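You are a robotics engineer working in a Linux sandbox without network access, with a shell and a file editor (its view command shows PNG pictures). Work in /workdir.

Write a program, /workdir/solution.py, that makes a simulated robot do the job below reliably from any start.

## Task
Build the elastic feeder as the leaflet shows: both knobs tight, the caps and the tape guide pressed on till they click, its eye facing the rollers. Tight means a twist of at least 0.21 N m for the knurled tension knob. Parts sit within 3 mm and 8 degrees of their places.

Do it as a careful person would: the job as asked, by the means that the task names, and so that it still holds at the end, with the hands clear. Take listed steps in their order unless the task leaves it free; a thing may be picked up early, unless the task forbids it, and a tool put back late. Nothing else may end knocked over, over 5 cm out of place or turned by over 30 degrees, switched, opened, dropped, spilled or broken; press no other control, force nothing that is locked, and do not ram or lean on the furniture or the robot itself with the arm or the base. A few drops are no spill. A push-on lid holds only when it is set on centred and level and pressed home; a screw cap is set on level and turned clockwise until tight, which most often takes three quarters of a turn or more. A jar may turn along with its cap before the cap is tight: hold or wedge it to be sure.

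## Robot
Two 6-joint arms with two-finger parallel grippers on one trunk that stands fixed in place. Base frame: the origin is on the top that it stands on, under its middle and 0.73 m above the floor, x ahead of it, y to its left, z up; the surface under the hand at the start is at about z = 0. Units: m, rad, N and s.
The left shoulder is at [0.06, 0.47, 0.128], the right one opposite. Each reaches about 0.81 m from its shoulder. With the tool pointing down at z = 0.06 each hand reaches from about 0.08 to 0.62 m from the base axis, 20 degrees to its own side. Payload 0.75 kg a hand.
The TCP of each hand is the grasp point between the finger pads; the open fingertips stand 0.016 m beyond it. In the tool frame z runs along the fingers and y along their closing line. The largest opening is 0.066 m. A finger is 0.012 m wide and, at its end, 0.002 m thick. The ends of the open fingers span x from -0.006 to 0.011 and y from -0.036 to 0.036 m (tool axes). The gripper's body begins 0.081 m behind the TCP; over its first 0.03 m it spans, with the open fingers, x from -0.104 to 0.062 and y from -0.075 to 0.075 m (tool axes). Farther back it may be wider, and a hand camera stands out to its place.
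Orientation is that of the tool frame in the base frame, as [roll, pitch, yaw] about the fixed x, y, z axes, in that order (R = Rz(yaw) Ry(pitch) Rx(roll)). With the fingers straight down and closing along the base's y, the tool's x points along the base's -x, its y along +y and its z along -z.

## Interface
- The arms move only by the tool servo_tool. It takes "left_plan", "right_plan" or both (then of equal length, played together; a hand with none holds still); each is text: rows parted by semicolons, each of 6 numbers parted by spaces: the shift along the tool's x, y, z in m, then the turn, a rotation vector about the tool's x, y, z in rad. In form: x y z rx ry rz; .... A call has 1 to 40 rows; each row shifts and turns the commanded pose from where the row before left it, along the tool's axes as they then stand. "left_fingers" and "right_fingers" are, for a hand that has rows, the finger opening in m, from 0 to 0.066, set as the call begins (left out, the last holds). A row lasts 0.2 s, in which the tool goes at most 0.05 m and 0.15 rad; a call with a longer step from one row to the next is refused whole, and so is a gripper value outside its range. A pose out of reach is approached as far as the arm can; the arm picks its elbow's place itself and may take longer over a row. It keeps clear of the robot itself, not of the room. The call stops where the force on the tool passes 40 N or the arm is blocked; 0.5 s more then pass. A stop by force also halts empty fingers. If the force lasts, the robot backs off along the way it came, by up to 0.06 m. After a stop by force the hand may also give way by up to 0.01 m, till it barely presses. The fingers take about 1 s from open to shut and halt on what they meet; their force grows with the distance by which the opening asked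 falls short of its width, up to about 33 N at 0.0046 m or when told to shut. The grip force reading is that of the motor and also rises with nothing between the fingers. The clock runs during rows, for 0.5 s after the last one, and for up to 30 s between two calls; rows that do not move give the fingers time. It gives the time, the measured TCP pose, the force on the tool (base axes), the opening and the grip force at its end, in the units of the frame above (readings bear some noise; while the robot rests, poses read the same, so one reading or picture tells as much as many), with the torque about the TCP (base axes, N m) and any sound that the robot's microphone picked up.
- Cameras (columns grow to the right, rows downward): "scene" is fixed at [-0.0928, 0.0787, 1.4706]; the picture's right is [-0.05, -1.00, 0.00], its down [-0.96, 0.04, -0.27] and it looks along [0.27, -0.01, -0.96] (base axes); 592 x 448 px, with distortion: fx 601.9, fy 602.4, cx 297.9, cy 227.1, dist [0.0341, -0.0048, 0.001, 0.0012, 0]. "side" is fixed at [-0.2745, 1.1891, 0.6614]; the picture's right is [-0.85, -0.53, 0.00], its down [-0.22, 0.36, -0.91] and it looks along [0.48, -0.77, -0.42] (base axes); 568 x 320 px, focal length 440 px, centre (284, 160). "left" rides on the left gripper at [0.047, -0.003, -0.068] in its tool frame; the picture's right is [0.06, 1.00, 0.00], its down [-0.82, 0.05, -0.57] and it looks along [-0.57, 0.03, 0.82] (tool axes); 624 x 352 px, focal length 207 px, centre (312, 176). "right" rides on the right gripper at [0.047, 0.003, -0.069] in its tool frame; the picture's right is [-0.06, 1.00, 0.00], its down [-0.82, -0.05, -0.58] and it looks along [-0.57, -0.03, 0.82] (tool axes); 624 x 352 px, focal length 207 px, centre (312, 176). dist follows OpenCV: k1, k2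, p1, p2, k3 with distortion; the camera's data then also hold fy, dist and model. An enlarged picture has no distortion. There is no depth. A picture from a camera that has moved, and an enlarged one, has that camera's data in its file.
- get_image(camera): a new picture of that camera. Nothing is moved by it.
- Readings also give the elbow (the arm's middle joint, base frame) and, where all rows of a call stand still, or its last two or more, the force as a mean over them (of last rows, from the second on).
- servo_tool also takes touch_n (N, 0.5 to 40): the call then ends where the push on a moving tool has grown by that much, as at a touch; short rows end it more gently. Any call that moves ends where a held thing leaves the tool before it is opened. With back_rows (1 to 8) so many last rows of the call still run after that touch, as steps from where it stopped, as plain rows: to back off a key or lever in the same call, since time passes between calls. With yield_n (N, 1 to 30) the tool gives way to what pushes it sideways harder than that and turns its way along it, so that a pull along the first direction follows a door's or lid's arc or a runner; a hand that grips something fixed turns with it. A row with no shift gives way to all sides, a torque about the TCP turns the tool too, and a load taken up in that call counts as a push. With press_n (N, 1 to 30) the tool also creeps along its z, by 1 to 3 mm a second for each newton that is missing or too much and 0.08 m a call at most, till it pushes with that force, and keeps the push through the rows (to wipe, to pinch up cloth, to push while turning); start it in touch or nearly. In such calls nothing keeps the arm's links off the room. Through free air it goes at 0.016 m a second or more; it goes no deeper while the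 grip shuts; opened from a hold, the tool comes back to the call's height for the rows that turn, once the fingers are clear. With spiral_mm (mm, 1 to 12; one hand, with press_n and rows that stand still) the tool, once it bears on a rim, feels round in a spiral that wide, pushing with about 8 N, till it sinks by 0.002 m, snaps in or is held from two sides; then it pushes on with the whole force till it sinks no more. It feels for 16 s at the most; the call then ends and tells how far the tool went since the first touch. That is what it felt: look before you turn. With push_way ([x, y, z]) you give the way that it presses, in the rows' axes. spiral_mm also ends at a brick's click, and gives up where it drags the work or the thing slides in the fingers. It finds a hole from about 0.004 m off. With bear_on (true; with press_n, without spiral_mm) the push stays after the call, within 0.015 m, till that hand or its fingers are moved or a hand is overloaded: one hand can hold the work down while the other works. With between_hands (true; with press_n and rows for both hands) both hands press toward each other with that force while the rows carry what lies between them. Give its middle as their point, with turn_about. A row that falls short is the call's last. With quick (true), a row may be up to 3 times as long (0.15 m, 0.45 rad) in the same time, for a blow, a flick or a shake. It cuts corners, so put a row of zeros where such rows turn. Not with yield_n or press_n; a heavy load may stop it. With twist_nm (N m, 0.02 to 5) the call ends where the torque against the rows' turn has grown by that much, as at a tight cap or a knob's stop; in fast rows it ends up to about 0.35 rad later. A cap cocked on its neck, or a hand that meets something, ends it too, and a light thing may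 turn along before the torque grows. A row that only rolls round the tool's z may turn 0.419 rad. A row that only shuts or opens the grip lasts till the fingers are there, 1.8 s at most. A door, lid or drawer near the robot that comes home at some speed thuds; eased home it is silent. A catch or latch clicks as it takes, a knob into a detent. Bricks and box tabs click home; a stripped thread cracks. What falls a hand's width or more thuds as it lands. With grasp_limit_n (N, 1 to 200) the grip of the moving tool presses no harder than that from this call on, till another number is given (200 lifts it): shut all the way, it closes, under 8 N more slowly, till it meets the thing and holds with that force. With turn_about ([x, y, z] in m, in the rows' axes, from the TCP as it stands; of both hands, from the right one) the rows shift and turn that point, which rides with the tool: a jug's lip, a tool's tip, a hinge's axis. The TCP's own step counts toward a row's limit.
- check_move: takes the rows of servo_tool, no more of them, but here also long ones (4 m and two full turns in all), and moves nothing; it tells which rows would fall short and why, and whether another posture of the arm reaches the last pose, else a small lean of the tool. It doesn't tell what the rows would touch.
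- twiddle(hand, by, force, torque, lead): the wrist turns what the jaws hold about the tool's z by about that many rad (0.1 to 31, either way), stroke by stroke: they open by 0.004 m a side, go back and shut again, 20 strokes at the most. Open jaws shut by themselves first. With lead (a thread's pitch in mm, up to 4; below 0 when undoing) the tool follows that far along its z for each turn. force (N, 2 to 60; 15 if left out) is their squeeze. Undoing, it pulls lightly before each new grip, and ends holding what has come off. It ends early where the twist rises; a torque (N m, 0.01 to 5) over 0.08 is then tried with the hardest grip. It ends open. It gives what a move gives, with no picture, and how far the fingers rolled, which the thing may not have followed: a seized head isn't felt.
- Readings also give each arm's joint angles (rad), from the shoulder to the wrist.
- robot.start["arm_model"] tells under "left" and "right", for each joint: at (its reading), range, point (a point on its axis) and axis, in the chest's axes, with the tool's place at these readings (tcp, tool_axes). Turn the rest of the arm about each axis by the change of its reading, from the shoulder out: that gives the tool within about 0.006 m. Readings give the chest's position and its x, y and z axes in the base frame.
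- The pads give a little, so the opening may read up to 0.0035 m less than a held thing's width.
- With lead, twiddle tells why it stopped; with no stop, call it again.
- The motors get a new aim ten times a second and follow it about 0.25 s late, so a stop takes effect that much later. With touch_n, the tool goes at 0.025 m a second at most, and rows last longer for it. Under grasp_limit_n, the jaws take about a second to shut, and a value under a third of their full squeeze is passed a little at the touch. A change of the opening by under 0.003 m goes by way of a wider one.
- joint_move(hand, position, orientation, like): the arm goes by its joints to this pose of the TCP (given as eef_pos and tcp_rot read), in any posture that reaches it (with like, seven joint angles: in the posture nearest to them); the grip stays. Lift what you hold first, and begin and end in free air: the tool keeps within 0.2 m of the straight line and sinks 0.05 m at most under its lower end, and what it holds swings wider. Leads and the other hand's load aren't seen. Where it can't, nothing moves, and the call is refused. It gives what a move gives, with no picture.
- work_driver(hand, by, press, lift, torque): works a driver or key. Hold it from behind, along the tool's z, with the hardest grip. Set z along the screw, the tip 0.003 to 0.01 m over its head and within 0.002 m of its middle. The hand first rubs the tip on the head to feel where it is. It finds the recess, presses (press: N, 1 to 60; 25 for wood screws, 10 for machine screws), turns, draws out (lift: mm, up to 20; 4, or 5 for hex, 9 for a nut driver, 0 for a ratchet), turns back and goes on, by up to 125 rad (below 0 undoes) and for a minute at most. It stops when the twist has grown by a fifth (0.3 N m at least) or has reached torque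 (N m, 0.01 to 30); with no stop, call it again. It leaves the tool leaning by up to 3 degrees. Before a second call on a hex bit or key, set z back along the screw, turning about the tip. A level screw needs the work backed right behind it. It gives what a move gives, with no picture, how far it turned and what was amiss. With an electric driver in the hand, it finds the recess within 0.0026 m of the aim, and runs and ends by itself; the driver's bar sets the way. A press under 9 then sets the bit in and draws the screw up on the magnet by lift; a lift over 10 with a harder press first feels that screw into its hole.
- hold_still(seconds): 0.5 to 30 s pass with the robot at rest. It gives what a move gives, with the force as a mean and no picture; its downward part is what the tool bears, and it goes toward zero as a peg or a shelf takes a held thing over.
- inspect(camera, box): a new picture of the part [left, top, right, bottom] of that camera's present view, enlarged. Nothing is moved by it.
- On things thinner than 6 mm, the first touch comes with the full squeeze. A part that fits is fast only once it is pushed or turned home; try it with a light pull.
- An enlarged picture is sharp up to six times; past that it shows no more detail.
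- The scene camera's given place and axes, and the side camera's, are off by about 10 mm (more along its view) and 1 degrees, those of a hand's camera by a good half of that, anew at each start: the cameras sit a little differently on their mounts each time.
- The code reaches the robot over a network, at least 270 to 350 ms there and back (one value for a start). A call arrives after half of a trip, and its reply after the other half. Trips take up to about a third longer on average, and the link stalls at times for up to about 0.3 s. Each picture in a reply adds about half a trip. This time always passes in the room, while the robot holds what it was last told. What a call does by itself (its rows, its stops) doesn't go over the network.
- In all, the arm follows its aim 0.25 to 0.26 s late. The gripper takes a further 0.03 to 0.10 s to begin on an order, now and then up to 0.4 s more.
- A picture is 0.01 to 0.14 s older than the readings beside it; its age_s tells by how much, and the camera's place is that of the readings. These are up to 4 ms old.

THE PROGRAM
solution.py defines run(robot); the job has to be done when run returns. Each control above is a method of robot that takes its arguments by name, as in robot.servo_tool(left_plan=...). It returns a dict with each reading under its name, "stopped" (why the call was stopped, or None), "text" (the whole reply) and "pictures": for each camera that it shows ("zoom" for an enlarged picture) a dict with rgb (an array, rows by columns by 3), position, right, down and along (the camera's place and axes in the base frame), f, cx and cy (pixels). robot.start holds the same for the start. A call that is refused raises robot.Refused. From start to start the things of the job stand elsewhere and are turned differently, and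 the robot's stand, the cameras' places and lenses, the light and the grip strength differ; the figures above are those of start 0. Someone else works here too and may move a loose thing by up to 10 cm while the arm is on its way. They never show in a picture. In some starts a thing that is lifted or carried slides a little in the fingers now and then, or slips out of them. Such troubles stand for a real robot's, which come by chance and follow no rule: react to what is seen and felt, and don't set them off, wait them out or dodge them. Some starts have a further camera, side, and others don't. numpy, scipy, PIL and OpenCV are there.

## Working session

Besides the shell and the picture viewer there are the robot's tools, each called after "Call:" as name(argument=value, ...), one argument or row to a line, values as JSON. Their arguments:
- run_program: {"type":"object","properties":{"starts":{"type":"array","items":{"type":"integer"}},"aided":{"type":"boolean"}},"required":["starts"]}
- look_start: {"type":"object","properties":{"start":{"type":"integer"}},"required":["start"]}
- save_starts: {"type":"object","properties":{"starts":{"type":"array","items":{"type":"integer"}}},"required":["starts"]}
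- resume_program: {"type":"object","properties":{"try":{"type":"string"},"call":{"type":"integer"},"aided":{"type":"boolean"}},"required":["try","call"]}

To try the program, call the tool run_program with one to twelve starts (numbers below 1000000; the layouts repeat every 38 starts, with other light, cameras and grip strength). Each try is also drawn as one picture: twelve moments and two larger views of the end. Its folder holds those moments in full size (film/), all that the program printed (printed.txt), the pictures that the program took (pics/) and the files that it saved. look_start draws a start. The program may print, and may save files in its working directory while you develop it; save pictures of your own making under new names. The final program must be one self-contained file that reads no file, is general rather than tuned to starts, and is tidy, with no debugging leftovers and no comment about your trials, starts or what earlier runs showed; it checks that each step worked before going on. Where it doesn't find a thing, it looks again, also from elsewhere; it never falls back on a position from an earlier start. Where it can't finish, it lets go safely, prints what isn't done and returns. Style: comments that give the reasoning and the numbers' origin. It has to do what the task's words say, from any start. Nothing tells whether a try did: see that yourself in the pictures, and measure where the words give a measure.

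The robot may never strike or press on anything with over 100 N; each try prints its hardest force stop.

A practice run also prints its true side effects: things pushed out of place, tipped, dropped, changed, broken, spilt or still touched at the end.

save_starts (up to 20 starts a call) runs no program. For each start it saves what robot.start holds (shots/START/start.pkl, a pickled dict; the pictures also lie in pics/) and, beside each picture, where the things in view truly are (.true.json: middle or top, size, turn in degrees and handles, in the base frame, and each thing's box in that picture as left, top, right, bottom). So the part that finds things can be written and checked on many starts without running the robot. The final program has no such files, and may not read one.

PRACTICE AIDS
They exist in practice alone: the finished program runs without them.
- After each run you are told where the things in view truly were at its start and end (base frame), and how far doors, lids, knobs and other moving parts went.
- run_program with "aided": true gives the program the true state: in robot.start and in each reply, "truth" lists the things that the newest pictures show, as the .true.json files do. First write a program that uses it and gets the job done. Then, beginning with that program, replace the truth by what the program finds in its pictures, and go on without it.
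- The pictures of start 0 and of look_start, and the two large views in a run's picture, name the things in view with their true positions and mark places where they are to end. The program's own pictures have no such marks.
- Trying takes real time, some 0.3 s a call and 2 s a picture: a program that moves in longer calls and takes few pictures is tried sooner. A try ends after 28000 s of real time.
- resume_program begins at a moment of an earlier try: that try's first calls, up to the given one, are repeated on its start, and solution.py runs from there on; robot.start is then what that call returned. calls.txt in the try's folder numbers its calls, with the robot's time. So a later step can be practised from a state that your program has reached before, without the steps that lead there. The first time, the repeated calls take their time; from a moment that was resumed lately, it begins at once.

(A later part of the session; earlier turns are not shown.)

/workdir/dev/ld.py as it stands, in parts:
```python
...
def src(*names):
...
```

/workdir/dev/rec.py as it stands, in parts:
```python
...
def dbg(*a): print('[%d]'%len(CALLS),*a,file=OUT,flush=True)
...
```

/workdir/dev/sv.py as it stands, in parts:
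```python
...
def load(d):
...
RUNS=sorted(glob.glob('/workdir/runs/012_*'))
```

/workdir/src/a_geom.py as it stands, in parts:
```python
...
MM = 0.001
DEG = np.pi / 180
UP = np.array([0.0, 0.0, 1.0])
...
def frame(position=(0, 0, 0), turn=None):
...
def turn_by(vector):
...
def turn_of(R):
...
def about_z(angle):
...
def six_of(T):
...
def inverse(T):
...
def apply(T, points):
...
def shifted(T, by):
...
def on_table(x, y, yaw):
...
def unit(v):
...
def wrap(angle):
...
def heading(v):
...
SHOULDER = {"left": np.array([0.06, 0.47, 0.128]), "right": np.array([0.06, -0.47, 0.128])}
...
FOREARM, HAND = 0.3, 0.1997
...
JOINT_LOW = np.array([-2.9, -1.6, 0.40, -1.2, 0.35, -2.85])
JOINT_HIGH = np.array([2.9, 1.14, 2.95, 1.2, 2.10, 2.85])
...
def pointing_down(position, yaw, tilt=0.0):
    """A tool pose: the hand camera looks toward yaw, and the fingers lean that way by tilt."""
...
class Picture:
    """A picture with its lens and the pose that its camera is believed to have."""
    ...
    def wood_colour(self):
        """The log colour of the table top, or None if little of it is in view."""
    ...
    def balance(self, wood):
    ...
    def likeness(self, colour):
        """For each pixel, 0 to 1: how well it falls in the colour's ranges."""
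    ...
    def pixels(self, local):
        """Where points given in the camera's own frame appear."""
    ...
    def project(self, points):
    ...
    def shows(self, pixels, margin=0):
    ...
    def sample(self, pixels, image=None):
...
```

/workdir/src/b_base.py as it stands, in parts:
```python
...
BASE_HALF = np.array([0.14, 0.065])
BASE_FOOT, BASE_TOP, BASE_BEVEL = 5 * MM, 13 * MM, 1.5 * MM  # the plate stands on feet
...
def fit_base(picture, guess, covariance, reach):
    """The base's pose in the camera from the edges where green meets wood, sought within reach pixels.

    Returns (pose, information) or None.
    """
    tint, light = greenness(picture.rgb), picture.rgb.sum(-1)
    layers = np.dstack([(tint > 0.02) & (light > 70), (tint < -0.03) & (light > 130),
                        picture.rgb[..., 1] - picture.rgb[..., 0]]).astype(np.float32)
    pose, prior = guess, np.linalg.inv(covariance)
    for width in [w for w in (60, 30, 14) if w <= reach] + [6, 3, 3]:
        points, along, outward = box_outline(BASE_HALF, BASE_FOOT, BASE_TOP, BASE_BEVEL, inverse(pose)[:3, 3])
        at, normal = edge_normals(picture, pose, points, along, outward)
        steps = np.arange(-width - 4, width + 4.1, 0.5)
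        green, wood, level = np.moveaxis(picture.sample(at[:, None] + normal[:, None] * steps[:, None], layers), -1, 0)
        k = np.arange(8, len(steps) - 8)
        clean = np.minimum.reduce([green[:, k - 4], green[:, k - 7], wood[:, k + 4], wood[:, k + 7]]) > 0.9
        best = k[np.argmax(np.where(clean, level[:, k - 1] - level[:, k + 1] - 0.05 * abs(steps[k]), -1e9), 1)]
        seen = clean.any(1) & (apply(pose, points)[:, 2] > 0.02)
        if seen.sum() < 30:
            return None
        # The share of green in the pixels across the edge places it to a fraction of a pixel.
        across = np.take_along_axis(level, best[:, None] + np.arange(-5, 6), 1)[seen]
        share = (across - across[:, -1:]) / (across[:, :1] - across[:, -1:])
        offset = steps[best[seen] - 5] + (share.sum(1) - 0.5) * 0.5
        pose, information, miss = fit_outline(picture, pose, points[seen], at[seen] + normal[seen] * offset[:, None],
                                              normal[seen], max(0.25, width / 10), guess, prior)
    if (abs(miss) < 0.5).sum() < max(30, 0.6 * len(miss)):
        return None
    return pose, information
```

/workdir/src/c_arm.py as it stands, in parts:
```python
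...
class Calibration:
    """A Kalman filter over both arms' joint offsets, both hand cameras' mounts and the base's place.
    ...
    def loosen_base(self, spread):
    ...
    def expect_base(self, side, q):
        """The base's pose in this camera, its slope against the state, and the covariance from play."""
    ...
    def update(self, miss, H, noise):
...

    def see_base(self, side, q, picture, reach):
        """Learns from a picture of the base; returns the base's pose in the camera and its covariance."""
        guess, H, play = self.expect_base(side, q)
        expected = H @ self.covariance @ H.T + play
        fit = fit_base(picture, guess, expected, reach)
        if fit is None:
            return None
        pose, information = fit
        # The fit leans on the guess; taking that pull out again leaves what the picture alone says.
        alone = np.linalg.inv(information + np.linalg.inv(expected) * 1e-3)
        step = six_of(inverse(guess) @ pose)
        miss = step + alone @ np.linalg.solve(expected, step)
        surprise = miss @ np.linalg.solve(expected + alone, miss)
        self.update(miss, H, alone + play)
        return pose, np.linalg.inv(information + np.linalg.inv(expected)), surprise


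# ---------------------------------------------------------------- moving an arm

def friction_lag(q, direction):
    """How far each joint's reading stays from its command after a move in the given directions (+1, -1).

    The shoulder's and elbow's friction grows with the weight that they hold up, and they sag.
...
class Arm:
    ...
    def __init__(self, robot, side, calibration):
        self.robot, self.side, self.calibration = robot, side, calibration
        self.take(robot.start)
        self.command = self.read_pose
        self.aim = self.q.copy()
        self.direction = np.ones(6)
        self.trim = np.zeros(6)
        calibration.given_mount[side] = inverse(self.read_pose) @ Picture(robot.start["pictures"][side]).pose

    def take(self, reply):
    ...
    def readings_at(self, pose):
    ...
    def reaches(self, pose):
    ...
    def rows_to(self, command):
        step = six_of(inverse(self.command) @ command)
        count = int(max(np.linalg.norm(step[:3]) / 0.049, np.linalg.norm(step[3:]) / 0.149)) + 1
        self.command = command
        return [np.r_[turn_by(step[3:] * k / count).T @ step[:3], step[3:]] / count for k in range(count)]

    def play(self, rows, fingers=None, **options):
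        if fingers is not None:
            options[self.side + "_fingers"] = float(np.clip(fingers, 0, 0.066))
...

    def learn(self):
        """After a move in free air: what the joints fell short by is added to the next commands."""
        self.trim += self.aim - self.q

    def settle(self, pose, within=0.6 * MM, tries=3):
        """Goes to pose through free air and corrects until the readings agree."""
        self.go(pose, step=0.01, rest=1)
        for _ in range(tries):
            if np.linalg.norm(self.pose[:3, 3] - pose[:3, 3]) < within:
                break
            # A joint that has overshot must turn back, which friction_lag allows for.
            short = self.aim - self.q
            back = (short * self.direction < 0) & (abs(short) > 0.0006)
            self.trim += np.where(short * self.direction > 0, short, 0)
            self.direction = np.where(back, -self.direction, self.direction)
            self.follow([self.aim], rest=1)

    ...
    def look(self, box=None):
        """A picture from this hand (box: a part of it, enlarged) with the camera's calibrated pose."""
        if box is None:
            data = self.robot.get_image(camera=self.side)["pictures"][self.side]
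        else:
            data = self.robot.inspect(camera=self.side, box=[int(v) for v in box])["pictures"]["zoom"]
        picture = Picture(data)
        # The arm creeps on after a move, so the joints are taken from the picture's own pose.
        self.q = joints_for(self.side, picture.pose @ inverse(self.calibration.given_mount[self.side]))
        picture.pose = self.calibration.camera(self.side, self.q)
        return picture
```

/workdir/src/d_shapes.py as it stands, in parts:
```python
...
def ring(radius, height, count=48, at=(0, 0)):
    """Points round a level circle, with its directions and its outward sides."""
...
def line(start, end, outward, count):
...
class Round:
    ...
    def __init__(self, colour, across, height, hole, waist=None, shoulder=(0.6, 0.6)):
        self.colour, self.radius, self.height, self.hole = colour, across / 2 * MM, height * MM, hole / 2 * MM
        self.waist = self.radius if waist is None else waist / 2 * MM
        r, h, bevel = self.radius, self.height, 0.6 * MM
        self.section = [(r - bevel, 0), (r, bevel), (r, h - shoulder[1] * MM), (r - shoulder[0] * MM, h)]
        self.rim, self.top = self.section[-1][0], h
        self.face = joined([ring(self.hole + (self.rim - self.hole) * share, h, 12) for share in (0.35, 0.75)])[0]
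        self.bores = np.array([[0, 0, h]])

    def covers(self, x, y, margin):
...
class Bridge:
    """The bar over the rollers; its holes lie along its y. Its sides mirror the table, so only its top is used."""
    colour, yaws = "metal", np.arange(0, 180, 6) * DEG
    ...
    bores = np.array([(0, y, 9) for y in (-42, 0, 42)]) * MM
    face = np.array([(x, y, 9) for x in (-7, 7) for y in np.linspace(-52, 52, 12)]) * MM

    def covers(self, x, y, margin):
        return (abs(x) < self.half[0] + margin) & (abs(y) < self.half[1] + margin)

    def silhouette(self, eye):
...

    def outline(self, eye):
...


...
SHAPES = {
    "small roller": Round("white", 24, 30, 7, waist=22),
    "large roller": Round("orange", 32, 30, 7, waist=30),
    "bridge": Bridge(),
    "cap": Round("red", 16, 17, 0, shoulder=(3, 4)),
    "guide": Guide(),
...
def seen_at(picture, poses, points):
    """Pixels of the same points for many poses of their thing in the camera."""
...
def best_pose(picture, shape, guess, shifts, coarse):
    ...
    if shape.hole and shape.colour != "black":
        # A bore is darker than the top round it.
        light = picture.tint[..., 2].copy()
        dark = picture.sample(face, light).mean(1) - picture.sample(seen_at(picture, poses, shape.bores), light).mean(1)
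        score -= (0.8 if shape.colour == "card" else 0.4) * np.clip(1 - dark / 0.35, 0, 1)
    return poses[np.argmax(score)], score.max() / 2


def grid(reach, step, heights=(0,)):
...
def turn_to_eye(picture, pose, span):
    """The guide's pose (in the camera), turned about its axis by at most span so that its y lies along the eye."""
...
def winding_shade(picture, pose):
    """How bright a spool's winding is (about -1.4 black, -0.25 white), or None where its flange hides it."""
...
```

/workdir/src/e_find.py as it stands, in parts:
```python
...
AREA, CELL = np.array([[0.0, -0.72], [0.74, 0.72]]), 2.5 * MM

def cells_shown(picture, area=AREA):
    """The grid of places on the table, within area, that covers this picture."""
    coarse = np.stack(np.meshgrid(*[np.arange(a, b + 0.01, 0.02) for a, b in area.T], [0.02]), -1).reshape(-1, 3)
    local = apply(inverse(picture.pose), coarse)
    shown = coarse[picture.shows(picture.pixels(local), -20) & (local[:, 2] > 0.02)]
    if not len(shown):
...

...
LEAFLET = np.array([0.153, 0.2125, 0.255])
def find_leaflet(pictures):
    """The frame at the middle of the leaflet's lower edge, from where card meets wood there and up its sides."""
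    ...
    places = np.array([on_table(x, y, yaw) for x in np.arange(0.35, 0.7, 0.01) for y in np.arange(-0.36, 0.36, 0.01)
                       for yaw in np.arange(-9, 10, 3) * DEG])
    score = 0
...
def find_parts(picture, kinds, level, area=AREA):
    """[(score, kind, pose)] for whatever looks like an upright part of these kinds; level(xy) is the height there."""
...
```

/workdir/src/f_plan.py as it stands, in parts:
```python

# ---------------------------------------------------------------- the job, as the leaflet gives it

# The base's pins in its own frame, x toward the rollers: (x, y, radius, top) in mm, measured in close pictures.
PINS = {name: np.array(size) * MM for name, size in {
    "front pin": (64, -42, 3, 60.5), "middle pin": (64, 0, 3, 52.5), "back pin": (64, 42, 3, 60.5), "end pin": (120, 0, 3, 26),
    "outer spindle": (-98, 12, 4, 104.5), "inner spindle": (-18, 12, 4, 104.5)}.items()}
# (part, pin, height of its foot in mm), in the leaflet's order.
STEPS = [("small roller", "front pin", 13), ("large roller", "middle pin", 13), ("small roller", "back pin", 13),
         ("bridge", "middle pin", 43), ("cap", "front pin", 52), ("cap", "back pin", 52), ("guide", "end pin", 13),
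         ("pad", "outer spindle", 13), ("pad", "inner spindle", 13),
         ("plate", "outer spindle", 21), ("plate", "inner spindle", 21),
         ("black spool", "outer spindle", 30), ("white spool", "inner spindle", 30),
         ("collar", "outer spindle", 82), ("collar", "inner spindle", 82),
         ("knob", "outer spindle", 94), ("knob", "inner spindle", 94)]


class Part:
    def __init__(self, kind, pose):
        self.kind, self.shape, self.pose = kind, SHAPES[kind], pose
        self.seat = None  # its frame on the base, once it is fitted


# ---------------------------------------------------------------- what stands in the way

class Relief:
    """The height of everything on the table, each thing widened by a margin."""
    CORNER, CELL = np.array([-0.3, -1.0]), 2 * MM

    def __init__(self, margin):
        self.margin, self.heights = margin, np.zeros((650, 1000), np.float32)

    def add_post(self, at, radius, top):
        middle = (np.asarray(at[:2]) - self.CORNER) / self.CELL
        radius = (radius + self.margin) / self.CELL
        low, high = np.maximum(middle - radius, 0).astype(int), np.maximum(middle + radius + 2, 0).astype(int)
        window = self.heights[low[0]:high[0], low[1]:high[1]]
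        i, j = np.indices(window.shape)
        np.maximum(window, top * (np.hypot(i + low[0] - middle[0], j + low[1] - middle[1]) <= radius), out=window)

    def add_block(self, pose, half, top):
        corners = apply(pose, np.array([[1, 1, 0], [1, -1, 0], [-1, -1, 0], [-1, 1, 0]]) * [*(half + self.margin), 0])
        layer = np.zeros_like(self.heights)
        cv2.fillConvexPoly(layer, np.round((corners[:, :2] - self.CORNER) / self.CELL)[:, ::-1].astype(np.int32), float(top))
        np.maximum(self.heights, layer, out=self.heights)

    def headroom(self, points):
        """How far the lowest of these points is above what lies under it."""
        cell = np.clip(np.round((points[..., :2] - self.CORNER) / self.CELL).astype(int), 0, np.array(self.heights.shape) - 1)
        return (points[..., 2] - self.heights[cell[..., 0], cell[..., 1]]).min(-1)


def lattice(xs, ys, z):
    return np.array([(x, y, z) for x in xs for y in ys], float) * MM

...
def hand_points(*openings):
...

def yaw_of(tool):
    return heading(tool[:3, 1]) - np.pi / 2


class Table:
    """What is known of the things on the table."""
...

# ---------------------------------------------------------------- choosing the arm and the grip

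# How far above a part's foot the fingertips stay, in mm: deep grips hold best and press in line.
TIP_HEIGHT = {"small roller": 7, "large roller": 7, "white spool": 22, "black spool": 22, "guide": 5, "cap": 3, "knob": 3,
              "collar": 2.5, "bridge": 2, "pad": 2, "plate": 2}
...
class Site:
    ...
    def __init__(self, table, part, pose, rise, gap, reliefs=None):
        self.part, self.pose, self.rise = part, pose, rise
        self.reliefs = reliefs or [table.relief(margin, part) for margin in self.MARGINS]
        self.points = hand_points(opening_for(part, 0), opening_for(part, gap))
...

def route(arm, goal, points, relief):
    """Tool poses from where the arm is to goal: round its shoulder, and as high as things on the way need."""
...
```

```bash
cd /workdir && python - <<'E'
s=open('src/d_shapes.py').read()
s=s.replace('''        self.bores = np.array([[0, 0, h]])
''','''        self.bores, self.foot = np.array([[0, 0, h]]), ring(r, 0, 24)[0]
''')
s=s.replace('''    face = np.array([(x, y, 9) for x in (-7, 7) for y in np.linspace(-52, 52, 12)]) * MM
''','''    face = np.array([(x, y, 9) for x in (-7, 7) for y in np.linspace(-52, 52, 12)]) * MM
    foot = np.array([(x, y, 0) for x in (-11, 0, 11) for y in np.linspace(-56, 56, 15)]) * MM
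''')
s=s.replace('''        # A bore is darker than the top round it.
        light = picture.tint[..., 2].copy()
        dark = picture.sample(face, light).mean(1) - picture.sample(seen_at(picture, poses, shape.bores), light).mean(1)
        score -= (0.8 if shape.colour == "card" else 0.4) * np.clip(1 - dark / 0.35, 0, 1)
''','''        # A bore looks unlike the top round it.
        unlike = picture.sample(face, picture.tint).mean(1) - picture.sample(seen_at(picture, poses, shape.bores), picture.tint).mean(1)
        score -= (0.8 if shape.colour == "card" else 0.4) * np.clip(1 - np.linalg.norm(unlike, axis=1) / 0.35, 0, 1)
''')
open('src/d_shapes.py','w').write(s)

s=open('src/e_find.py').read()
s=s.replace("for yaw in np.arange(-9, 10, 3) * DEG])","for yaw in np.arange(-6, 7, 3) * DEG])")
s=s.replace('''def cells_shown(picture, area=AREA):
    """The grid of places on the table, within area, that covers this picture."""
    coarse = np.stack(np.meshgrid(*[np.arange(a, b + 0.01, 0.02) for a, b in area.T], [0.02]), -1).reshape(-1, 3)
''','''def around(position, reach):
    return np.array([position[:2] - reach, position[:2] + reach])


def places_in(area, step):
    return np.stack(np.meshgrid(*[np.arange(a, b + step / 2, step) for a, b in area.T], [0.0]), -1).reshape(-1, 3)


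def cells_shown(picture, area=AREA):
    """The grid of places on the table, within area, that covers this picture."""
    coarse = places_in(area, 0.02) + UP * 0.02
''')
s=s.replace("[:8]:","[:6]:")
open('src/e_find.py','w').write(s)

s=open('src/c_arm.py').read()
a=s.index('    def see_base'); b=s.index('# ---------------------------------------------------------------- moving an arm')
s=s[:a]+'''    def see_base(self, side, q, picture, reach):
        """Learns from a picture of the base; returns where this camera sees it, or None."""
        guess, H, play = self.expect_base(side, q)
        expected = H @ self.covariance @ H.T + play
        fit = fit_base(picture, guess, expected + np.diag([2 * MM, 2 * MM, 0, 0, 0, 0.5 * DEG]) ** 2, reach)
        if fit is None:
            return None
        pose, information, prior = fit
        # The fit leans on the guess; taking that pull out again leaves what the picture alone says.
        alone = np.linalg.inv(information + prior * 1e-3)
        step = six_of(inverse(guess) @ pose)
        miss = step + alone @ prior @ step
        surprise = miss @ np.linalg.solve(expected + alone, miss)
        if surprise > 25:
            # Far more than chance gives for six numbers: the base, which is loose, has moved.
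            self.loosen_base(5 * MM)
        self.update(miss, H, alone + play)
        #D dbg('base', side, 'surprise %.1f' % surprise, (self.x[24:] * [1e3, 1e3, 1 / DEG]).round(1), (six_of(inverse(self.base) @ picture.pose @ pose) / np.repeat([MM, DEG], 3)).round(1))
        return pose


'''+s[b:]
s=s.replace('''        calibration.given_mount[side] = inverse(self.read_pose) @ Picture(robot.start["pictures"][side]).pose
''','''        self.lens = Picture(robot.start["pictures"][side])
        calibration.given_mount[side] = inverse(self.read_pose) @ self.lens.pose
        self.woods = []
        # What the hand holds, and the tool's pose in that part's frame.
        self.load, self.grip = None, None
''')
s=s.replace('''        count = int(max(np.linalg.norm(step[:3]) / 0.049, np.linalg.norm(step[3:]) / 0.149)) + 1
        self.command = command
''','''        count = int(max(np.linalg.norm(step[:3]) / 0.049, np.linalg.norm(step[3:]) / 0.149)) + 1
        if abs(step[:5]).max() < 2e-5:
            # A row that only rolls may be longer.
            step[:5], count = 0, int(abs(step[5]) / 0.41) + 1
        self.command = command
''')
a=s.index('    def learn(self)'); b=s.index('    def settle')
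s=s[:a]+'''    def set_fingers(self, opening):
        """Opens or shuts on the spot; five still rows give the fingers their second."""
        return self.play([np.zeros(6)] * 5, opening)

'''+s[b:]
s=s.replace('''        picture.pose = self.calibration.camera(self.side, self.q)
        return picture
''','''        picture.pose = self.calibration.camera(self.side, self.q)
        wood = picture.wood_colour() if box is None else None
        if wood is not None:
            self.woods.append(wood)
        picture.balance(np.median(self.woods, 0) if self.woods else np.log(picture.rgb.mean((0, 1)) + 5))
        #D note_picture(picture, self)
        return picture

    def zoom_on(self, shape, pose, slack):
        """An enlarged picture of a shape at this pose, with slack round it."""
        camera = self.calibration.camera(self.side, self.q)
        local = apply(inverse(camera) @ pose, np.vstack([shape.foot, shape.foot + UP * shape.top]))
        at, size = self.lens.pixels(local), self.lens.size
        low, high = at.min(0), at.max(0)
        # Pictures stay sharp up to six times.
        half = np.clip((((high - low) / 2 + slack * self.lens.focal / local[:, 2].mean()) / size).max(), 1 / 12, 1 / 2) * size
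        middle = np.clip((low + high) / 2, half, size - half)
        return self.look(np.r_[middle - half, middle + half].round())


class Overview:
    """The fixed camera over the table; its given pose is corrected once the hands know where the base is."""

    def __init__(self, robot):
        self.robot, self.correction, self.wood = robot, np.eye(4), None

    def look(self, box=None):
        if box is None:
            picture = Picture(self.robot.get_image(camera="scene")["pictures"]["scene"])
            wood = picture.wood_colour()
            self.wood = np.log(picture.rgb.mean((0, 1)) + 5) if wood is None else wood
        else:
            picture = Picture(self.robot.inspect(camera="scene", box=[int(v) for v in box])["pictures"]["zoom"])
        picture.pose = self.correction @ picture.pose
        picture.balance(self.wood)
        #D note_picture(picture, None)
        return picture

    def tiles(self, whole, places):
        """Enlarged pictures that cover these places; they overlap by more than a part's size."""
        at, size, overlap = whole.project(places), whole.size / 2.6, 30
        at = at[whole.shows(at)]
        if len(at):
            low, high = at.min(0), np.maximum(at.max(0), at.min(0) + size)
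            counts = np.ceil((high - low - overlap) / (size - overlap) - 1e-6).astype(int)
            for x in np.linspace(low[0], high[0] - size[0], counts[0]):
                for y in np.linspace(low[1], high[1] - size[1], counts[1]):
                    corner = np.minimum([x, y], whole.size - size)
                    if ((at > corner + overlap / 2) & (at < corner + size - overlap / 2)).all(1).any():
                        yield self.look(np.r_[corner, corner + size])
''')
open('src/c_arm.py','w').write(s)
s=open('src/b_base.py').read()
s=s.replace("Returns (pose, information) or None.","Returns the pose, the edges' information matrix and that of the guess, or None.").replace("    return pose, information\n","    return pose, information, prior\n")
open('src/b_base.py','w').write(s)

s=open('src/f_plan.py').read()
a=s.index('# ---------------------------------------------------------------- what stands in the way'); b=s.index('def yaw_of')
relief=s[a:b]
relief=relief.replace('''        layer = np.zeros_like(self.heights)
        cv2.fillConvexPoly(layer, np.round((corners[:, :2] - self.CORNER) / self.CELL)[:, ::-1].astype(np.int32), float(top))
        np.maximum(self.heights, layer, out=self.heights)
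''','''        layer = np.zeros_like(self.heights)
        cv2.fillConvexPoly(layer, np.round((corners[:, :2] - self.CORNER) / self.CELL)[:, ::-1].astype(np.int32), float(top))
        np.maximum(self.heights, layer, out=self.heights)

    def add_part(self, part, pose):
        if part.kind == "bridge":
            self.add_block(pose, part.shape.half, pose[2, 3] + part.shape.top)
        else:
            # The guide's eye is wider than its body.
            self.add_post(pose[:3, 3], 13 * MM if part.kind == "guide" else part.shape.radius, pose[2, 3] + part.shape.top)
''')
relief=relief.replace('''        return (points[..., 2] - self.heights[cell[..., 0], cell[..., 1]]).min(-1)
''','''        return (points[..., 2] - self.heights[cell[..., 0], cell[..., 1]]).min(-1)

    def hides(self, point, eye):
        return self.headroom(point + unit(eye - point) * np.arange(0, min(0.6, np.linalg.norm(eye - point)), self.CELL)[:, None]) < 0
''')
open('src/f_table.py','w').write('''

# ---------------------------------------------------------------- the job, as the leaflet gives it

# The base's pins in its own frame, x toward the rollers: (x, y, radius, top) in mm, measured in close pictures.
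PINS = {name: np.array(size) * MM for name, size in {
    "front pin": (64, -42, 3, 60.5), "middle pin": (64, 0, 3, 52.5), "back pin": (64, 42, 3, 60.5), "end pin": (120, 0, 3, 26),
    "outer spindle": (-98, 12, 4, 104.5), "inner spindle": (-18, 12, 4, 104.5)}.items()}


class Step:
    """One part onto one pin. height: where its foot ends, in mm; the stack under it adds up to that."""

    def __init__(self, kind, pin, height, winding=None):
        self.kind, self.pin, self.winding = kind, pin, winding
        self.seat = frame((*PINS[pin][:2], height * MM))
        # Where the part first meets a pin: the bridge goes over the two taller ones first.
        self.entry = PINS["front pin" if kind == "bridge" else pin][3]

    def __str__(self):
        return "the %s on the %s" % (" ".join(filter(None, [self.winding, self.kind])), self.pin)


STEPS = [Step("small roller", "front pin", 13), Step("large roller", "middle pin", 13), Step("small roller", "back pin", 13),
         Step("bridge", "middle pin", 43), Step("cap", "front pin", 52), Step("cap", "back pin", 52), Step("guide", "end pin", 13),
         Step("pad", "outer spindle", 13), Step("pad", "inner spindle", 13),
         Step("plate", "outer spindle", 21), Step("plate", "inner spindle", 21),
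         Step("spool", "outer spindle", 30, "black"), Step("spool", "inner spindle", 30, "white"),
         Step("collar", "outer spindle", 82), Step("collar", "inner spindle", 82),
         Step("knob", "outer spindle", 94), Step("knob", "inner spindle", 94)]


class Part:
    def __init__(self, kind, pose, score):
        self.kind, self.shape, self.pose, self.score = kind, SHAPES[kind], pose, score
        self.seat = None  # its frame on the base, once it is fitted
        self.shades = []

    @property
    def position(self):
        return self.pose[:3, 3]

    @property
    def winding(self):
        if not self.shades:
            return None
        return "black" if np.median(self.shades) < -0.8 else "white"

    def overlaps(self, other):
        for a, b in ((self, other), (other, self)):
            x, y, _ = apply(inverse(a.pose), b.position)
            if a.shape.covers(x, y, b.shape.radius - 4 * MM):
                return True
        return False

    def seen(self, picture, pose):
        """Takes over a sighting (pose in the camera). Parts stand upright; only two have a direction."""
        if self.kind == "guide":
            pose = turn_to_eye(picture, pose, 90 * DEG)
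        if self.kind == "spool":
            shade = winding_shade(picture, pose)
            self.shades += [] if shade is None else [shade]
        pose, yaw = picture.pose @ pose, heading(self.pose[:, 0])
        if self.kind in ("bridge", "guide"):
            # Half a turn changes nothing about them.
            yaw += wrap(2 * (heading(pose[:, 0]) - yaw)) / 2
        self.pose = frame((*pose[:2, 3], self.position[2]), about_z(yaw))


'''+relief+'''# The score from which a sighting counts. The guide's wire and the spools' wood-like card lower theirs.
SURE = {kind: {"guide": 0.5, "spool": 0.66}.get(kind, 0.76) for kind in SHAPES}


class Table:
    """What is known of the things on the table."""

    def __init__(self, calibration):
        self.calibration, self.leaflet = calibration, None
        self.loose, self.fitted = [], []
        self.refuted = []  # sightings that a close look didn't bear out

    def wanted(self, kind):
        return sum(step.kind == kind for step in STEPS) - sum(part.kind == kind for part in self.fitted)

    def missing(self):
        return [kind for kind in SHAPES if sum(part.kind == kind for part in self.loose) < self.wanted(kind)]

    def level(self, position):
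        """The height of what a part here stands on."""
        return BASE_TOP if (abs(apply(inverse(self.calibration.base), position)[:2]) < BASE_HALF).all() else 0.0

    def relief(self, margin, without=()):
        relief, base = Relief(margin), self.calibration.base
        relief.add_block(base, BASE_HALF, BASE_TOP)
        for x, y, radius, top in PINS.values():
            relief.add_post(apply(base, [x, y, 0]), radius, top)
        for part in self.loose + self.fitted:
            if part not in without:
                relief.add_part(part, part.pose if part.seat is None else base @ part.seat)
        # The robot's own pole and feet.
        relief.add_post((0.03, 0), 0.06, 0.04)
        relief.add_post((0.03, 0), 0.03, 1.0)
        for shoulder in SHOULDER.values():
            relief.add_post(shoulder, 0.105, 0.02)
            relief.add_post(shoulder, 0.07, 0.2)
        if self.leaflet is not None:
            # A stair over the sloping card, and the prop behind it.
            back, half, high = LEAFLET
            for share in np.arange(0, 1, 1 / 12):
                front = share * back
                relief.add_block(self.leaflet @ frame((0.15 + front / 2, 0, 0)), np.array([0.15 - front / 2, half + 5 * MM]), high * (share + 1 / 12))
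        return relief

    def absorb(self, picture, area=AREA, lenience=0.0):
        """Brings the list of loose parts up to date with what this picture shows of the area."""
        screen, eye = self.relief(1 * MM, self.loose), picture.pose[:3, 3]
        sightings = find_parts(picture, [kind for kind in SHAPES if self.wanted(kind)], self.level, area)
        taken = []
        for score, kind, pose in sorted(sightings, key=lambda sighting: -sighting[0]):
            new = Part(kind, pose, score)
            if score < SURE[kind] - lenience or screen.hides(apply(pose, UP * new.shape.height), eye) \\
                    or any(new.overlaps(part) for part in taken) \\
                    or any(part.kind == kind and new.overlaps(part) and score < part.score + 0.08 for part in self.refuted):
                continue
            rivals = [part for part in self.loose if new.overlaps(part)]
            if any(part.kind != kind and part.score - SURE[part.kind] > score - SURE[kind] + 0.05 for part in rivals):
                continue
            part = next((part for part in rivals if part.kind == kind), None)
            if part is None:
                part = Part(kind, frame((0, 0, self.level(new.position))), score)
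                #D dbg('new', kind, new.position[:2].round(3), round(score, 2), [p.kind for p in rivals])
            part.seen(picture, inverse(picture.pose) @ pose)
            part.score = max(part.score, score)
            self.loose = [other for other in self.loose if other not in rivals] + [part]
            taken.append(part)
        # A part is gone where bare wood shows all over its place.
        for part in [part for part in self.loose if part not in taken and part.kind != "spool"]:
            at = picture.project(apply(part.pose, grid(part.shape.radius + 6 * MM, 2 * MM, [part.shape.height])))[None]
            if picture.shows(at).all() and picture.sample(at, picture.likeness("wood")).mean() > 0.95:
                #D dbg('gone', part.kind, part.position[:2].round(3))
                self.loose.remove(part)
''')
a=s.index('# ---------------------------------------------------------------- choosing the arm and the grip')
p='\n\n'+s[a:]
p=p.replace('"white spool": 22, "black spool": 22','"spool": 22')
p=p.replace('table.relief(margin, part)','table.relief(margin, [part])')
p=p.replace('def route(','''def yaw_of(tool):
    return heading(tool[:3, 1]) - np.pi / 2


def route(''')
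open('src/g_plan.py','w').write(p)
import os; os.remove('src/f_plan.py')
E
cd dev && cat > b4.py <<'E'
from sv import *
import time
out={}
for d in RUNS[int(sys.argv[1])::2]:
    r,cal,parts,pics=load(d); sc=pics[0]; wood=sc.wood_colour(); sc.balance(wood); t=time.time()
    P=fit_base(sc,inverse(sc.pose)@cal.base,np.diag([.02,.02,.03,.02,.02,.05])**2,30)[0]; fix=cal.base@inverse(P)@inverse(sc.pose); sc.pose=fix@sc.pose
    H=[p for p in pics if p.tag=='hand']; H=H[:5]+H[8:13]
    for p in H: p.balance(p.wood_colour())
    tb=Table(cal); tb.leaflet=find_leaflet([sc]+H)
    for p in pics:
        if p.tag=='tile': p.pose=fix@p.pose; p.balance(wood); tb.absorb(p)
    g=[(round(p.score,2),round(heading(p.pose[:,0])/DEG)) for p in tb.loose if p.kind=='guide']
    print(d[-7:],len(tb.loose),tb.missing(),g,round(time.time()-t),end=' | ')
    for p in [p for p in pics if p.tag=='hand']:
        p.balance(p.wood_colour()); tb.absorb(p,around(apply(p.pose,UP*.2),.2))
        g+=[round(heading(p.pose[:,0])/DEG) for p in tb.loose if p.kind=='guide']
    print(len(tb.loose),tb.missing(),sorted(set(g[1:])),[(p.winding,np.round([min(p.shades),max(p.shades)],1).tolist(),[k for k,W in parts if np.linalg.norm((W-p.pose)[:2,3])<.015]) for p in tb.loose if p.kind=='spool'],round(time.time()-t))
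    pickle.dump((cal.x,[(p.kind,p.pose,p.winding) for p in tb.loose],tb.leaflet),open('/tmp/tb_%s.pkl'%d.split('start')[1],'wb'))
E
export OMP_NUM_THREADS=1 OPENBLAS_NUM_THREADS=1; (python b4.py 0 & python b4.py 1; wait)
```

```text
_start0 17 [] [(np.float32(0.7), 61)] 39 | 18 [] [36, 43, 55, 61, 64] [('white', [-0.1, -0.1], ['white spool']), ('black', [-1.4, -1.4], ['black spool'])] 76
start11 17 [] [(np.float32(0.56), 78)] 10 | 17 [] [58, 60, 78] [('black', [-1.5, -1.5], ['black spool']), ('white', [-0.3, -0.1], ['white spool'])] 26
start17 17 [] [(np.float32(0.57), 61)] 15 | 17 [] [-15, 61, 93, 99] [('black', [-1.7, -1.5], ['black spool']), ('white', [-0.3, -0.2], ['white spool'])] 34
_start3 17 [] [(np.float32(0.56), -15)] 12 | 17 [] [-15, 25, 57] [('black', [-1.5, -1.4], ['black spool']), ('white', [-0.3, -0.1], ['white spool'])] 26
_start5 17 [] [(np.float32(0.72), 25)] 12 | 17 [] [4, 25] [('black', [-1.4, -1.2], ['black spool']), ('white', [-0.3, -0.0], ['white spool'])] 28
_start8 17 [] [(np.float32(0.73), 54)] 14 | 17 [] [40, 54, 63, 70] [('white', [-0.2, -0.2], ['white spool']), ('black', [-1.7, -1.6], ['black spool'])] 28
_start1 17 [] [(np.float32(0.55), -90)] 47 | 17 [] [-90] [('white', [-0.4, -0.2], ['white spool']), ('black', [-1.7, -1.3], ['black spool'])] 86
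start15 17 [] [(np.float32(0.59), 76)] 17 | 17 [] [64, 69, 72, 87, 103, 132] [('black', [-1.6, -1.3], ['black spool']), ('white', [-0.3, -0.1], ['white spool'])] 35
_start2 16 ['large roller'] [(np.float32(0.59), 57)] 16 | 17 [] [57, 85] [('white', [-0.2, -0.2], ['white spool']), ('black', [-1.9, -1.6], ['black spool'])] 28
_start4 17 [] [(np.float32(0.62), 19)] 8 | 17 [] [-8, 19, 31, 34, 42, 43, 94, 97] [('black', [-1.8, -1.6], ['black spool']), ('white', [-0.5, -0.4], ['white spool'])] 23
_start6 17 [] [(np.float32(0.66), 22)] 13 | 17 [] [-84, 1, 22, 39, 40, 49] [('black', [-1.4, -1.3], ['black spool']), ('white', [-0.4, -0.4], ['white spool'])] 29
_start9 17 [] [(np.float32(0.73), -21)] 14 | 17 [] [-27, -21, -18, -15, -14, -9, 15] [('black', [-1.8, -1.8], ['black spool']), ('white', [-0.7, -0.2], ['white spool'])] 31
```

```bash
cd /workdir && sed -i 's/np.median(self.shades) < -0.8/np.median(self.shades) < -0.9/' src/f_table.py && cat > src/g_plan.py <<'E'


# ---------------------------------------------------------------- choosing the arm and the grip

# How far above a part's foot the fingertips stay, in mm: deep grips hold best and press in line.
TIP_HEIGHT = {"small roller": 7, "large roller": 7, "spool": 22, "guide": 5, "cap": 3, "knob": 3,
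              "collar": 2.5, "bridge": 2, "pad": 2, "plate": 2}
# Leaning the fingers outward lengthens the reach by 0.2 m per rad.
TILTS = np.array([0.0, 0.12, 0.24, 0.36, 0.48])
# The gap between each open finger and a part: wide to take it, narrow among the pins.
WIDE_GAP, NARROW_GAP = 8 * MM, 4 * MM


def grip_on(part, yaw, tilt):
    """The tool's pose in the frame of a part that it holds."""
    tool = pointing_down((0, 0, 0), yaw, tilt)
    tips = TIP_HEIGHT[part.kind] * MM
    held = min(part.shape.height - tips, 0.024)
    # The middle of the pads' touch lies on the part's axis. The fingers are centred 2 mm off the tool's z,
    # but a knob belongs on that z, round which the wrist rolls.
    tool[:2, 3] = -apply(tool, [0 if part.kind == "knob" else 2 * MM, 0, 0.016 - held / 2])[:2]
    tool[2, 3] = tips - apply(tool, [6 * MM, 0, 0.016])[2]
    return tool


def rise_over(part):
    """How far the hand rises from its grip until the fingertips are level with the part's top."""
    return part.shape.top - TIP_HEIGHT[part.kind] * MM


def opening_for(part, gap):
    return min(0.066, 2 * (part.shape.radius + gap))


def turns_allowed(part):
    """Yaws of a grip in the part's frame: the bridge is held across, the guide's eye must lie between the fingers."""
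    if part.kind == "bridge":
        return np.array([-90, 90]) * DEG
    if part.kind == "guide":
        return np.array([-110, -100, -90, -80, -70, 70, 80, 90, 100, 110]) * DEG
    return np.arange(-180, 180, 10) * DEG


def reliefs_for(table, part):
    """The table without this part, with ever wider margins."""
    return [table.relief(margin, [part]) for margin in (1.5 * MM, 4 * MM, 8 * MM, 14 * MM)]


class Site:
    """A place where a part is taken or put, with the room round it. The hand comes down to it by rise."""

    def __init__(self, reliefs, part, pose, rise, gap):
        self.reliefs, self.part, self.pose, self.rise, self.gap = reliefs, part, pose, rise, gap
        self.points = hand_points(opening_for(part, 0), opening_for(part, gap))
        self.known = {}

    def cost(self, arm, grip):
        """How awkward this grip is here, from 0 to about 8; infinite where it can't be had."""
        tool = self.pose @ grip
        q = np.array([arm.readings_at(tool), arm.readings_at(shifted(tool, UP * self.rise))])
        spare = min((q - JOINT_LOW).min(), (JOINT_HIGH - q).min())
        if spare < 0.02:
            return np.inf
        points = apply(tool, self.points)
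        room = sum(relief.headroom(points) > 0 for relief in self.reliefs)
        return (np.inf, 6, 2, 0.5, 0)[room] + 8 * max(0, 0.25 - spare) + 0.1 * abs(q[0, 5])

    def costs(self, arm):
        """The costs of all grips, by tilt and yaw."""
        if arm not in self.known:
            self.known[arm] = np.array([[self.cost(arm, grip_on(self.part, yaw, tilt)) for yaw in turns_allowed(self.part)]
                                        for tilt in TILTS])
        return self.known[arm]


class Carry:
    """The best way for one hand to take a part from source to target; its cost is infinite if there is none."""

    def __init__(self, arms, source, target):
        self.source, self.target, self.part = source, target, source.part
        yaws = turns_allowed(self.part)
        total = np.array([source.costs(arm)[:, :, None] + target.costs(arm)[:, None] + 4 * TILTS[:, None, None] for arm in arms])
        if self.part.kind in ("bridge", "guide"):
            # These fit only one way round, or half a turn from it.
            total[..., abs(np.sin(yaws[:, None] - yaws)) > 0.01] = np.inf
        best = hand, tilt, first, last = np.unravel_index(np.argmin(total), total.shape)
        self.cost, self.arm = total[best], arms[hand]
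        self.grip, self.spin = grip_on(self.part, yaws[first], TILTS[tilt]), yaws[last] - yaws[first]


def free_sites(reliefs, part, near, count):
    """Free places on the table for this part, at least 4 cm apart and as close as can be to all the points near."""
    relief = reliefs[0]
    room = cv2.distanceTransform((relief.heights == 0).astype(np.uint8), cv2.DIST_L2, 5) * relief.CELL
    places = places_in(np.array([[0.1, -0.5], [0.56, 0.5]]), 0.01)
    spare = room[relief.cells(places)] - part.shape.radius
    # Room for the fingers is worth a longer reach.
    rank = np.max([np.linalg.norm(places[:, :2] - point[:2], axis=1) for point in near], 0) - 2 * np.minimum(spare, 0.04)
    chosen, sites = [], []
    for i in np.argsort(rank):
        if len(chosen) < count and spare[i] > 0.012 and all(np.linalg.norm(places[i] - other) > 0.04 for other in chosen):
            poses = [on_table(*places[i, :2], yaw) for yaw in (np.arange(0, 180, 30) * DEG if part.kind in ("bridge", "guide") else [0])]
            poses = [pose for pose in poses if reliefs[-1].headroom(apply(pose, part.shape.foot)) >= 0 or spare[i] < 0.016]
            chosen += [places[i]] if poses else []
            sites += [Site(reliefs, part, pose, rise_over(part) + 0.03, WIDE_GAP) for pose in poses]
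    return sites


def plan_step(table, arms, part, step):
    """The next carry that brings this part to its seat, and the cost of all that are needed.

    Where no hand can do it well alone, the part is first put down where the other hand can take it.
    """
    reliefs = reliefs_for(table, part)
    target = Site(reliefs, part, table.calibration.base @ step.seat, step.entry - step.seat[2, 3] + 0.02, NARROW_GAP)
    plans = []
    for gap, surcharge in ((WIDE_GAP, 0), (NARROW_GAP, 4)):
        source = Site(reliefs, part, part.pose, rise_over(part) + 0.03, gap)
        direct = Carry(arms, source, target)
        plans.append((direct.cost + surcharge, direct))
        for spot in free_sites(reliefs, part, SHOULDER.values(), 10) if direct.cost > 4 else []:
            first = Carry(arms, source, spot)
            plans.append((first.cost + Carry(arms, spot, target).cost + 4 + surcharge, first))
        if min(cost for cost, _ in plans) < 10:
            break
    cost, carry = min(plans, key=lambda plan: plan[0])
    return cost, carry, carry.target is target


def plan_strokes(table, arms, knob, pose):
    """The arm, its tilt and its yaws, clockwise, for the longest strokes on a knob at this pose; None if there are none."""
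    site, yaws = Site(reliefs_for(table, knob), knob, pose, rise_over(knob) + 0.02, WIDE_GAP), turns_allowed(knob)
    plans = []
    for arm in arms:
        for tilt, costs in zip(TILTS, site.costs(arm)):
            for first in range(len(yaws)):
                order = (first - np.arange(len(yaws))) % len(yaws)
                length = np.argmin(costs[order] < 5)
                if length > 3:
                    merit = length - 20 * tilt - 2 * costs[order[:length]].mean()
                    plans.append((merit, arm, tilt, yaws[first] - 10 * DEG * np.arange(length)))
    return max(plans, key=lambda plan: plan[0])[1:] if plans else None


# ---------------------------------------------------------------- the way there

def yaw_of(tool):
    return heading(tool[:3, 1]) - np.pi / 2


def route(arm, goal, points, roomy, tight):
    """Tool poses from where the arm is to goal: round its shoulder, and as high as things on the way need.

    Beside things too tall to pass over, the relief with the tight margin counts in place of the roomy one.
    """
    start, pivot = arm.aimed_pose, SHOULDER[arm.side]
    ends = []
    for T in (start, goal):
        angle, waist = heading(T[:3, 3] - pivot), heading(T[:3, 3] - T[:3, 2] * HAND - pivot)
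        ends.append([np.hypot(*(T[:2, 3] - pivot[:2])), angle, T[2, 3], wrap(yaw_of(T) - waist) + wrap(waist - angle)])
    ends = np.array(ends)
    lean = [about_z(-yaw_of(T)) @ T[:3, :3] for T in (start, goal)]
    change = ends[1] - ends[0]
    count = int(max(np.hypot(change[0], change[1] * ends[:, 0].max()) / 0.025, abs(change[1] + change[3]) / 0.1,
                    abs(change[3]) / 0.1)) + 2
    apart = np.maximum(0, abs(np.subtract.outer(np.arange(count), np.arange(count))) - 1)
    ways = []
    for inward in (0, 0.04, 0.08, 0.14, 0.22):
        poses, lift = [], []
        for share in np.linspace(0, 1, count):
            r, angle, z, yaw = ends[0] + change * share
            r -= inward * min(1, 1.5 * np.sin(np.pi * share))
            turn = about_z(angle + yaw) @ lean[0] @ turn_by(turn_of(lean[0].T @ lean[1]) * share)
            poses.append(frame((pivot[0] + r * np.cos(angle), pivot[1] + r * np.sin(angle), z), turn))
            below = apply(poses[-1], points)
            # Any loose part may have been moved, so the way also clears the tallest of them everywhere.
            needs = [max(0, 0.015 - min(relief.headroom(below), below[:, 2].min() - SHAPES["spool"].top)) for relief in (roomy, tight)]
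            lift.append(needs[int(needs[0] > needs[1] + 0.12)])
        # Rise one step early and sink one late, and no steeper than 1 in 1.
        lift = (np.array(lift) - 0.025 * apart).max(1)
        poses = [shifted(T, UP * min(up, 0.3)) for T, up in zip(poses, lift)]
        ways.append((lift.max() + 0.3 * inward + 0.05 * sum(not arm.reaches(T) for T in poses), poses))
    return min(ways, key=lambda way: way[0])[1] + [goal]
E
python - <<'E'
s=open('/workdir/src/f_table.py').read()
s=s.replace('''    def headroom(self, points):
        """How far the lowest of these points is above what lies under it."""
        cell = np.clip(np.round((points[..., :2] - self.CORNER) / self.CELL).astype(int), 0, np.array(self.heights.shape) - 1)
        return (points[..., 2] - self.heights[cell[..., 0], cell[..., 1]]).min(-1)
''','''    def cells(self, points):
        return tuple(np.clip(np.round((points[:, :2] - self.CORNER) / self.CELL).astype(int), 0, np.array(self.heights.shape) - 1).T)

    def headroom(self, points):
        """How far the lowest of these points is above what lies under it."""
        return (points[:, 2] - self.heights[self.cells(points)]).min()
''')
open('/workdir/src/f_table.py','w').write(s)
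s=open('/workdir/src/g_plan.py').read()
s=s.replace("if reliefs[-1].headroom(apply(pose, part.shape.foot)) >= 0 or spare[i] < 0.016]","if reliefs[2].headroom(apply(pose, part.shape.foot)) >= 0]")
open('/workdir/src/g_plan.py','w').write(s)
E
cd dev && cat > b5.py <<'E'
from ld import *
G=src('a','b','c','d','e','f','g'); globals().update(G)
import time
class FA(Arm):
    def __init__(s,side,cal): s.side,s.calibration=side,cal
for f in sorted(glob.glob('/tmp/tb_*.pkl'))[int(sys.argv[1])::2]:
    cal=Calibration(); cal.x,L,leaf=pickle.load(open(f,'rb')); tb=Table(cal); tb.leaflet=leaf; arms=[FA(h,cal) for h in SHOULDER]; t=time.time()
    for k,T,w in L: p=Part(k,T,.8); p.shades=[-1.5 if w=='black' else 0] if w else []; tb.loose.append(p)
    o=[]
    for st in STEPS:
        for _ in range(3):
            c,carry,direct=min((plan_step(tb,arms,p,st) for p in tb.loose if p.kind==st.kind and p.winding==st.winding),key=lambda x:x[0])
            o.append('%s%s%.0f%s'%(st.kind[:3],carry.arm.side[0].upper(),c,'' if direct else '>'))
            if direct or not np.isfinite(c): break
            carry.part.pose=carry.target.pose
        p=carry.part; tb.loose.remove(p); p.seat=st.seat; tb.fitted.append(p)
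        if st.kind=='knob': s=plan_strokes(tb,arms,p,shifted(cal.base@st.seat,UP*.004)); o.append('[%s %.2f %d]'%(s[0].side[0],s[1],len(s[2])) if s else 'NOSTROKE')
    print(f[8:-4],' '.join(o),round(time.time()-t))
E
export OMP_NUM_THREADS=1 OPENBLAS_NUM_THREADS=1; (python b5.py 0 & python b5.py 1; wait)
```

```text
1 smaL1 larR1 smaL1 briR1 capR2 capR2 guiR2 padL1 padL1 plaL0 plaL0 spoL0 spoL0 colL1 colL1 knoR5> knoL1 [l 0.00 32] knoR2 [l 0.00 33] 10
15 smaR2 larR3 smaR5> smaL1 briR5> briL1 capL2 capL3 guiL2 padL1 padL1 plaL0 plaL0 spoL0 spoL0 colL1 colL1 knoL3 [l 0.00 33] knoR5> knoL1 [l 0.00 33] 10
2 smaR1 larR1 smaR1 briR1 capR2 capR2 guiR3 padR2 padL1 plaL4 plaL0 spoL2 spoL0 colL2 colL1 knoR1 [r 0.00 32] knoR2 [l 0.00 33] 7
4 smaL1 larR1 smaL1 briR1 capL2 capR2 guiR2 padL1 padL1 plaL0 plaL0 spoL0 spoL0 colL1 colL1 knoR3 [l 0.00 33] knoR1 [l 0.00 33] 7
6 smaR1 larR1 smaR1 briR1 capR2 capR3 guiR2 padL1 padL1 plaL0 plaL0 spoL0 spoL0 colL1 colL1 knoR3 [l 0.00 32] knoR1 [l 0.00 33] 7
9 smaL3 larL2 smaR5> smaL1 briL1 capL4 capR6> capL2 guiL3 padL1 padL1 plaL0 plaL0 spoL0 spoL0 colL1 colL2 knoR1 [l 0.12 32] knoR2 [l 0.00 32] 17
0 smaR1 larR1 smaR1 briR1 capR2 capR2 guiLinf padL1 padR1 plaL0 plaL0 spoL0 spoL3 colL1 colL1 knoR4 [l 0.00 33] knoR2 [l 0.00 32] 18
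11 smaR1 larR1 smaR1 briR4 capR2 capR2 guiR2 padL1 padL1 plaL0 plaL1 spoL1 spoL0 colL1 colR1 knoR1 [l 0.00 32] knoR1 [r 0.00 33] 7
17 smaR1 larR1 smaR2 briR1 capR2 capR2 guiR2 padL1 padL1 plaL0 plaL0 spoL0 spoL0 colL1 colL1 knoR1 [l 0.00 33] knoR1 [l 0.00 33] 7
3 smaL1 larR5> larL1 smaL1 briR5> briL1 capR4 capR4 guiL4 padL1 padL1 plaL0 plaR1 spoL0 spoL0 colL1 colL1 knoR1 [l 0.12 32] knoR1 [l 0.00 33] 13
5 smaR1 larR1 smaR3 briL1 capR2 capL2 guiR4 padL1 padL1 plaL0 plaL0 spoL0 spoL0 colL1 colL1 knoL1 [l 0.00 33] knoR3 [l 0.00 33] 7
8 smaR1 larL1 smaR1 briR1 capR2 capR2 guiR4 padL1 padL1 plaL0 plaL1 spoL0 spoL0 colL1 colL1 knoR2 [l 0.00 33] knoR1 [l 0.00 32] 11
```

```bash
cd /workdir && sed -i 's/merit = length - 20 \* tilt - 2/merit = length - 10 * (tilt > 0) - 20 * tilt - 2/' src/g_plan.py && cd dev && python - <<'E'
from ld import *
x,L,leaf=pickle.load(open('/tmp/tb_0.pkl','rb'))
for k,T,w in L: print(k,T[:3,3].round(3),round(np.degrees(np.arctan2(T[1,0],T[0,0]))),end='; ')
E
```

```text
bridge [ 0.203 -0.332  0.   ] 15; guide [ 0.198 -0.18   0.   ] 36; spool [0.626 0.326 0.   ] 0; pad [0.334 0.406 0.   ] 0; plate [0.593 0.423 0.   ] 0; spool [0.275 0.525 0.   ] 0; cap [ 0.134 -0.128  0.   ] 0; knob [ 0.25 -0.23  0.  ] 0; guide [ 0.193 -0.195  0.   ] 43; collar [0.321 0.232 0.   ] 0; plate [0.431 0.287 0.   ] 0; pad [ 0.453 -0.075  0.   ] 0; small roller [ 0.211 -0.06   0.   ] 0; collar [0.478 0.082 0.   ] 0; cap [ 0.412 -0.182  0.   ] 0; knob [ 0.303 -0.14   0.   ] 0; large roller [ 0.458 -0.25   0.   ] 0; small roller [ 0.371 -0.321  0.   ] 0; 
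```

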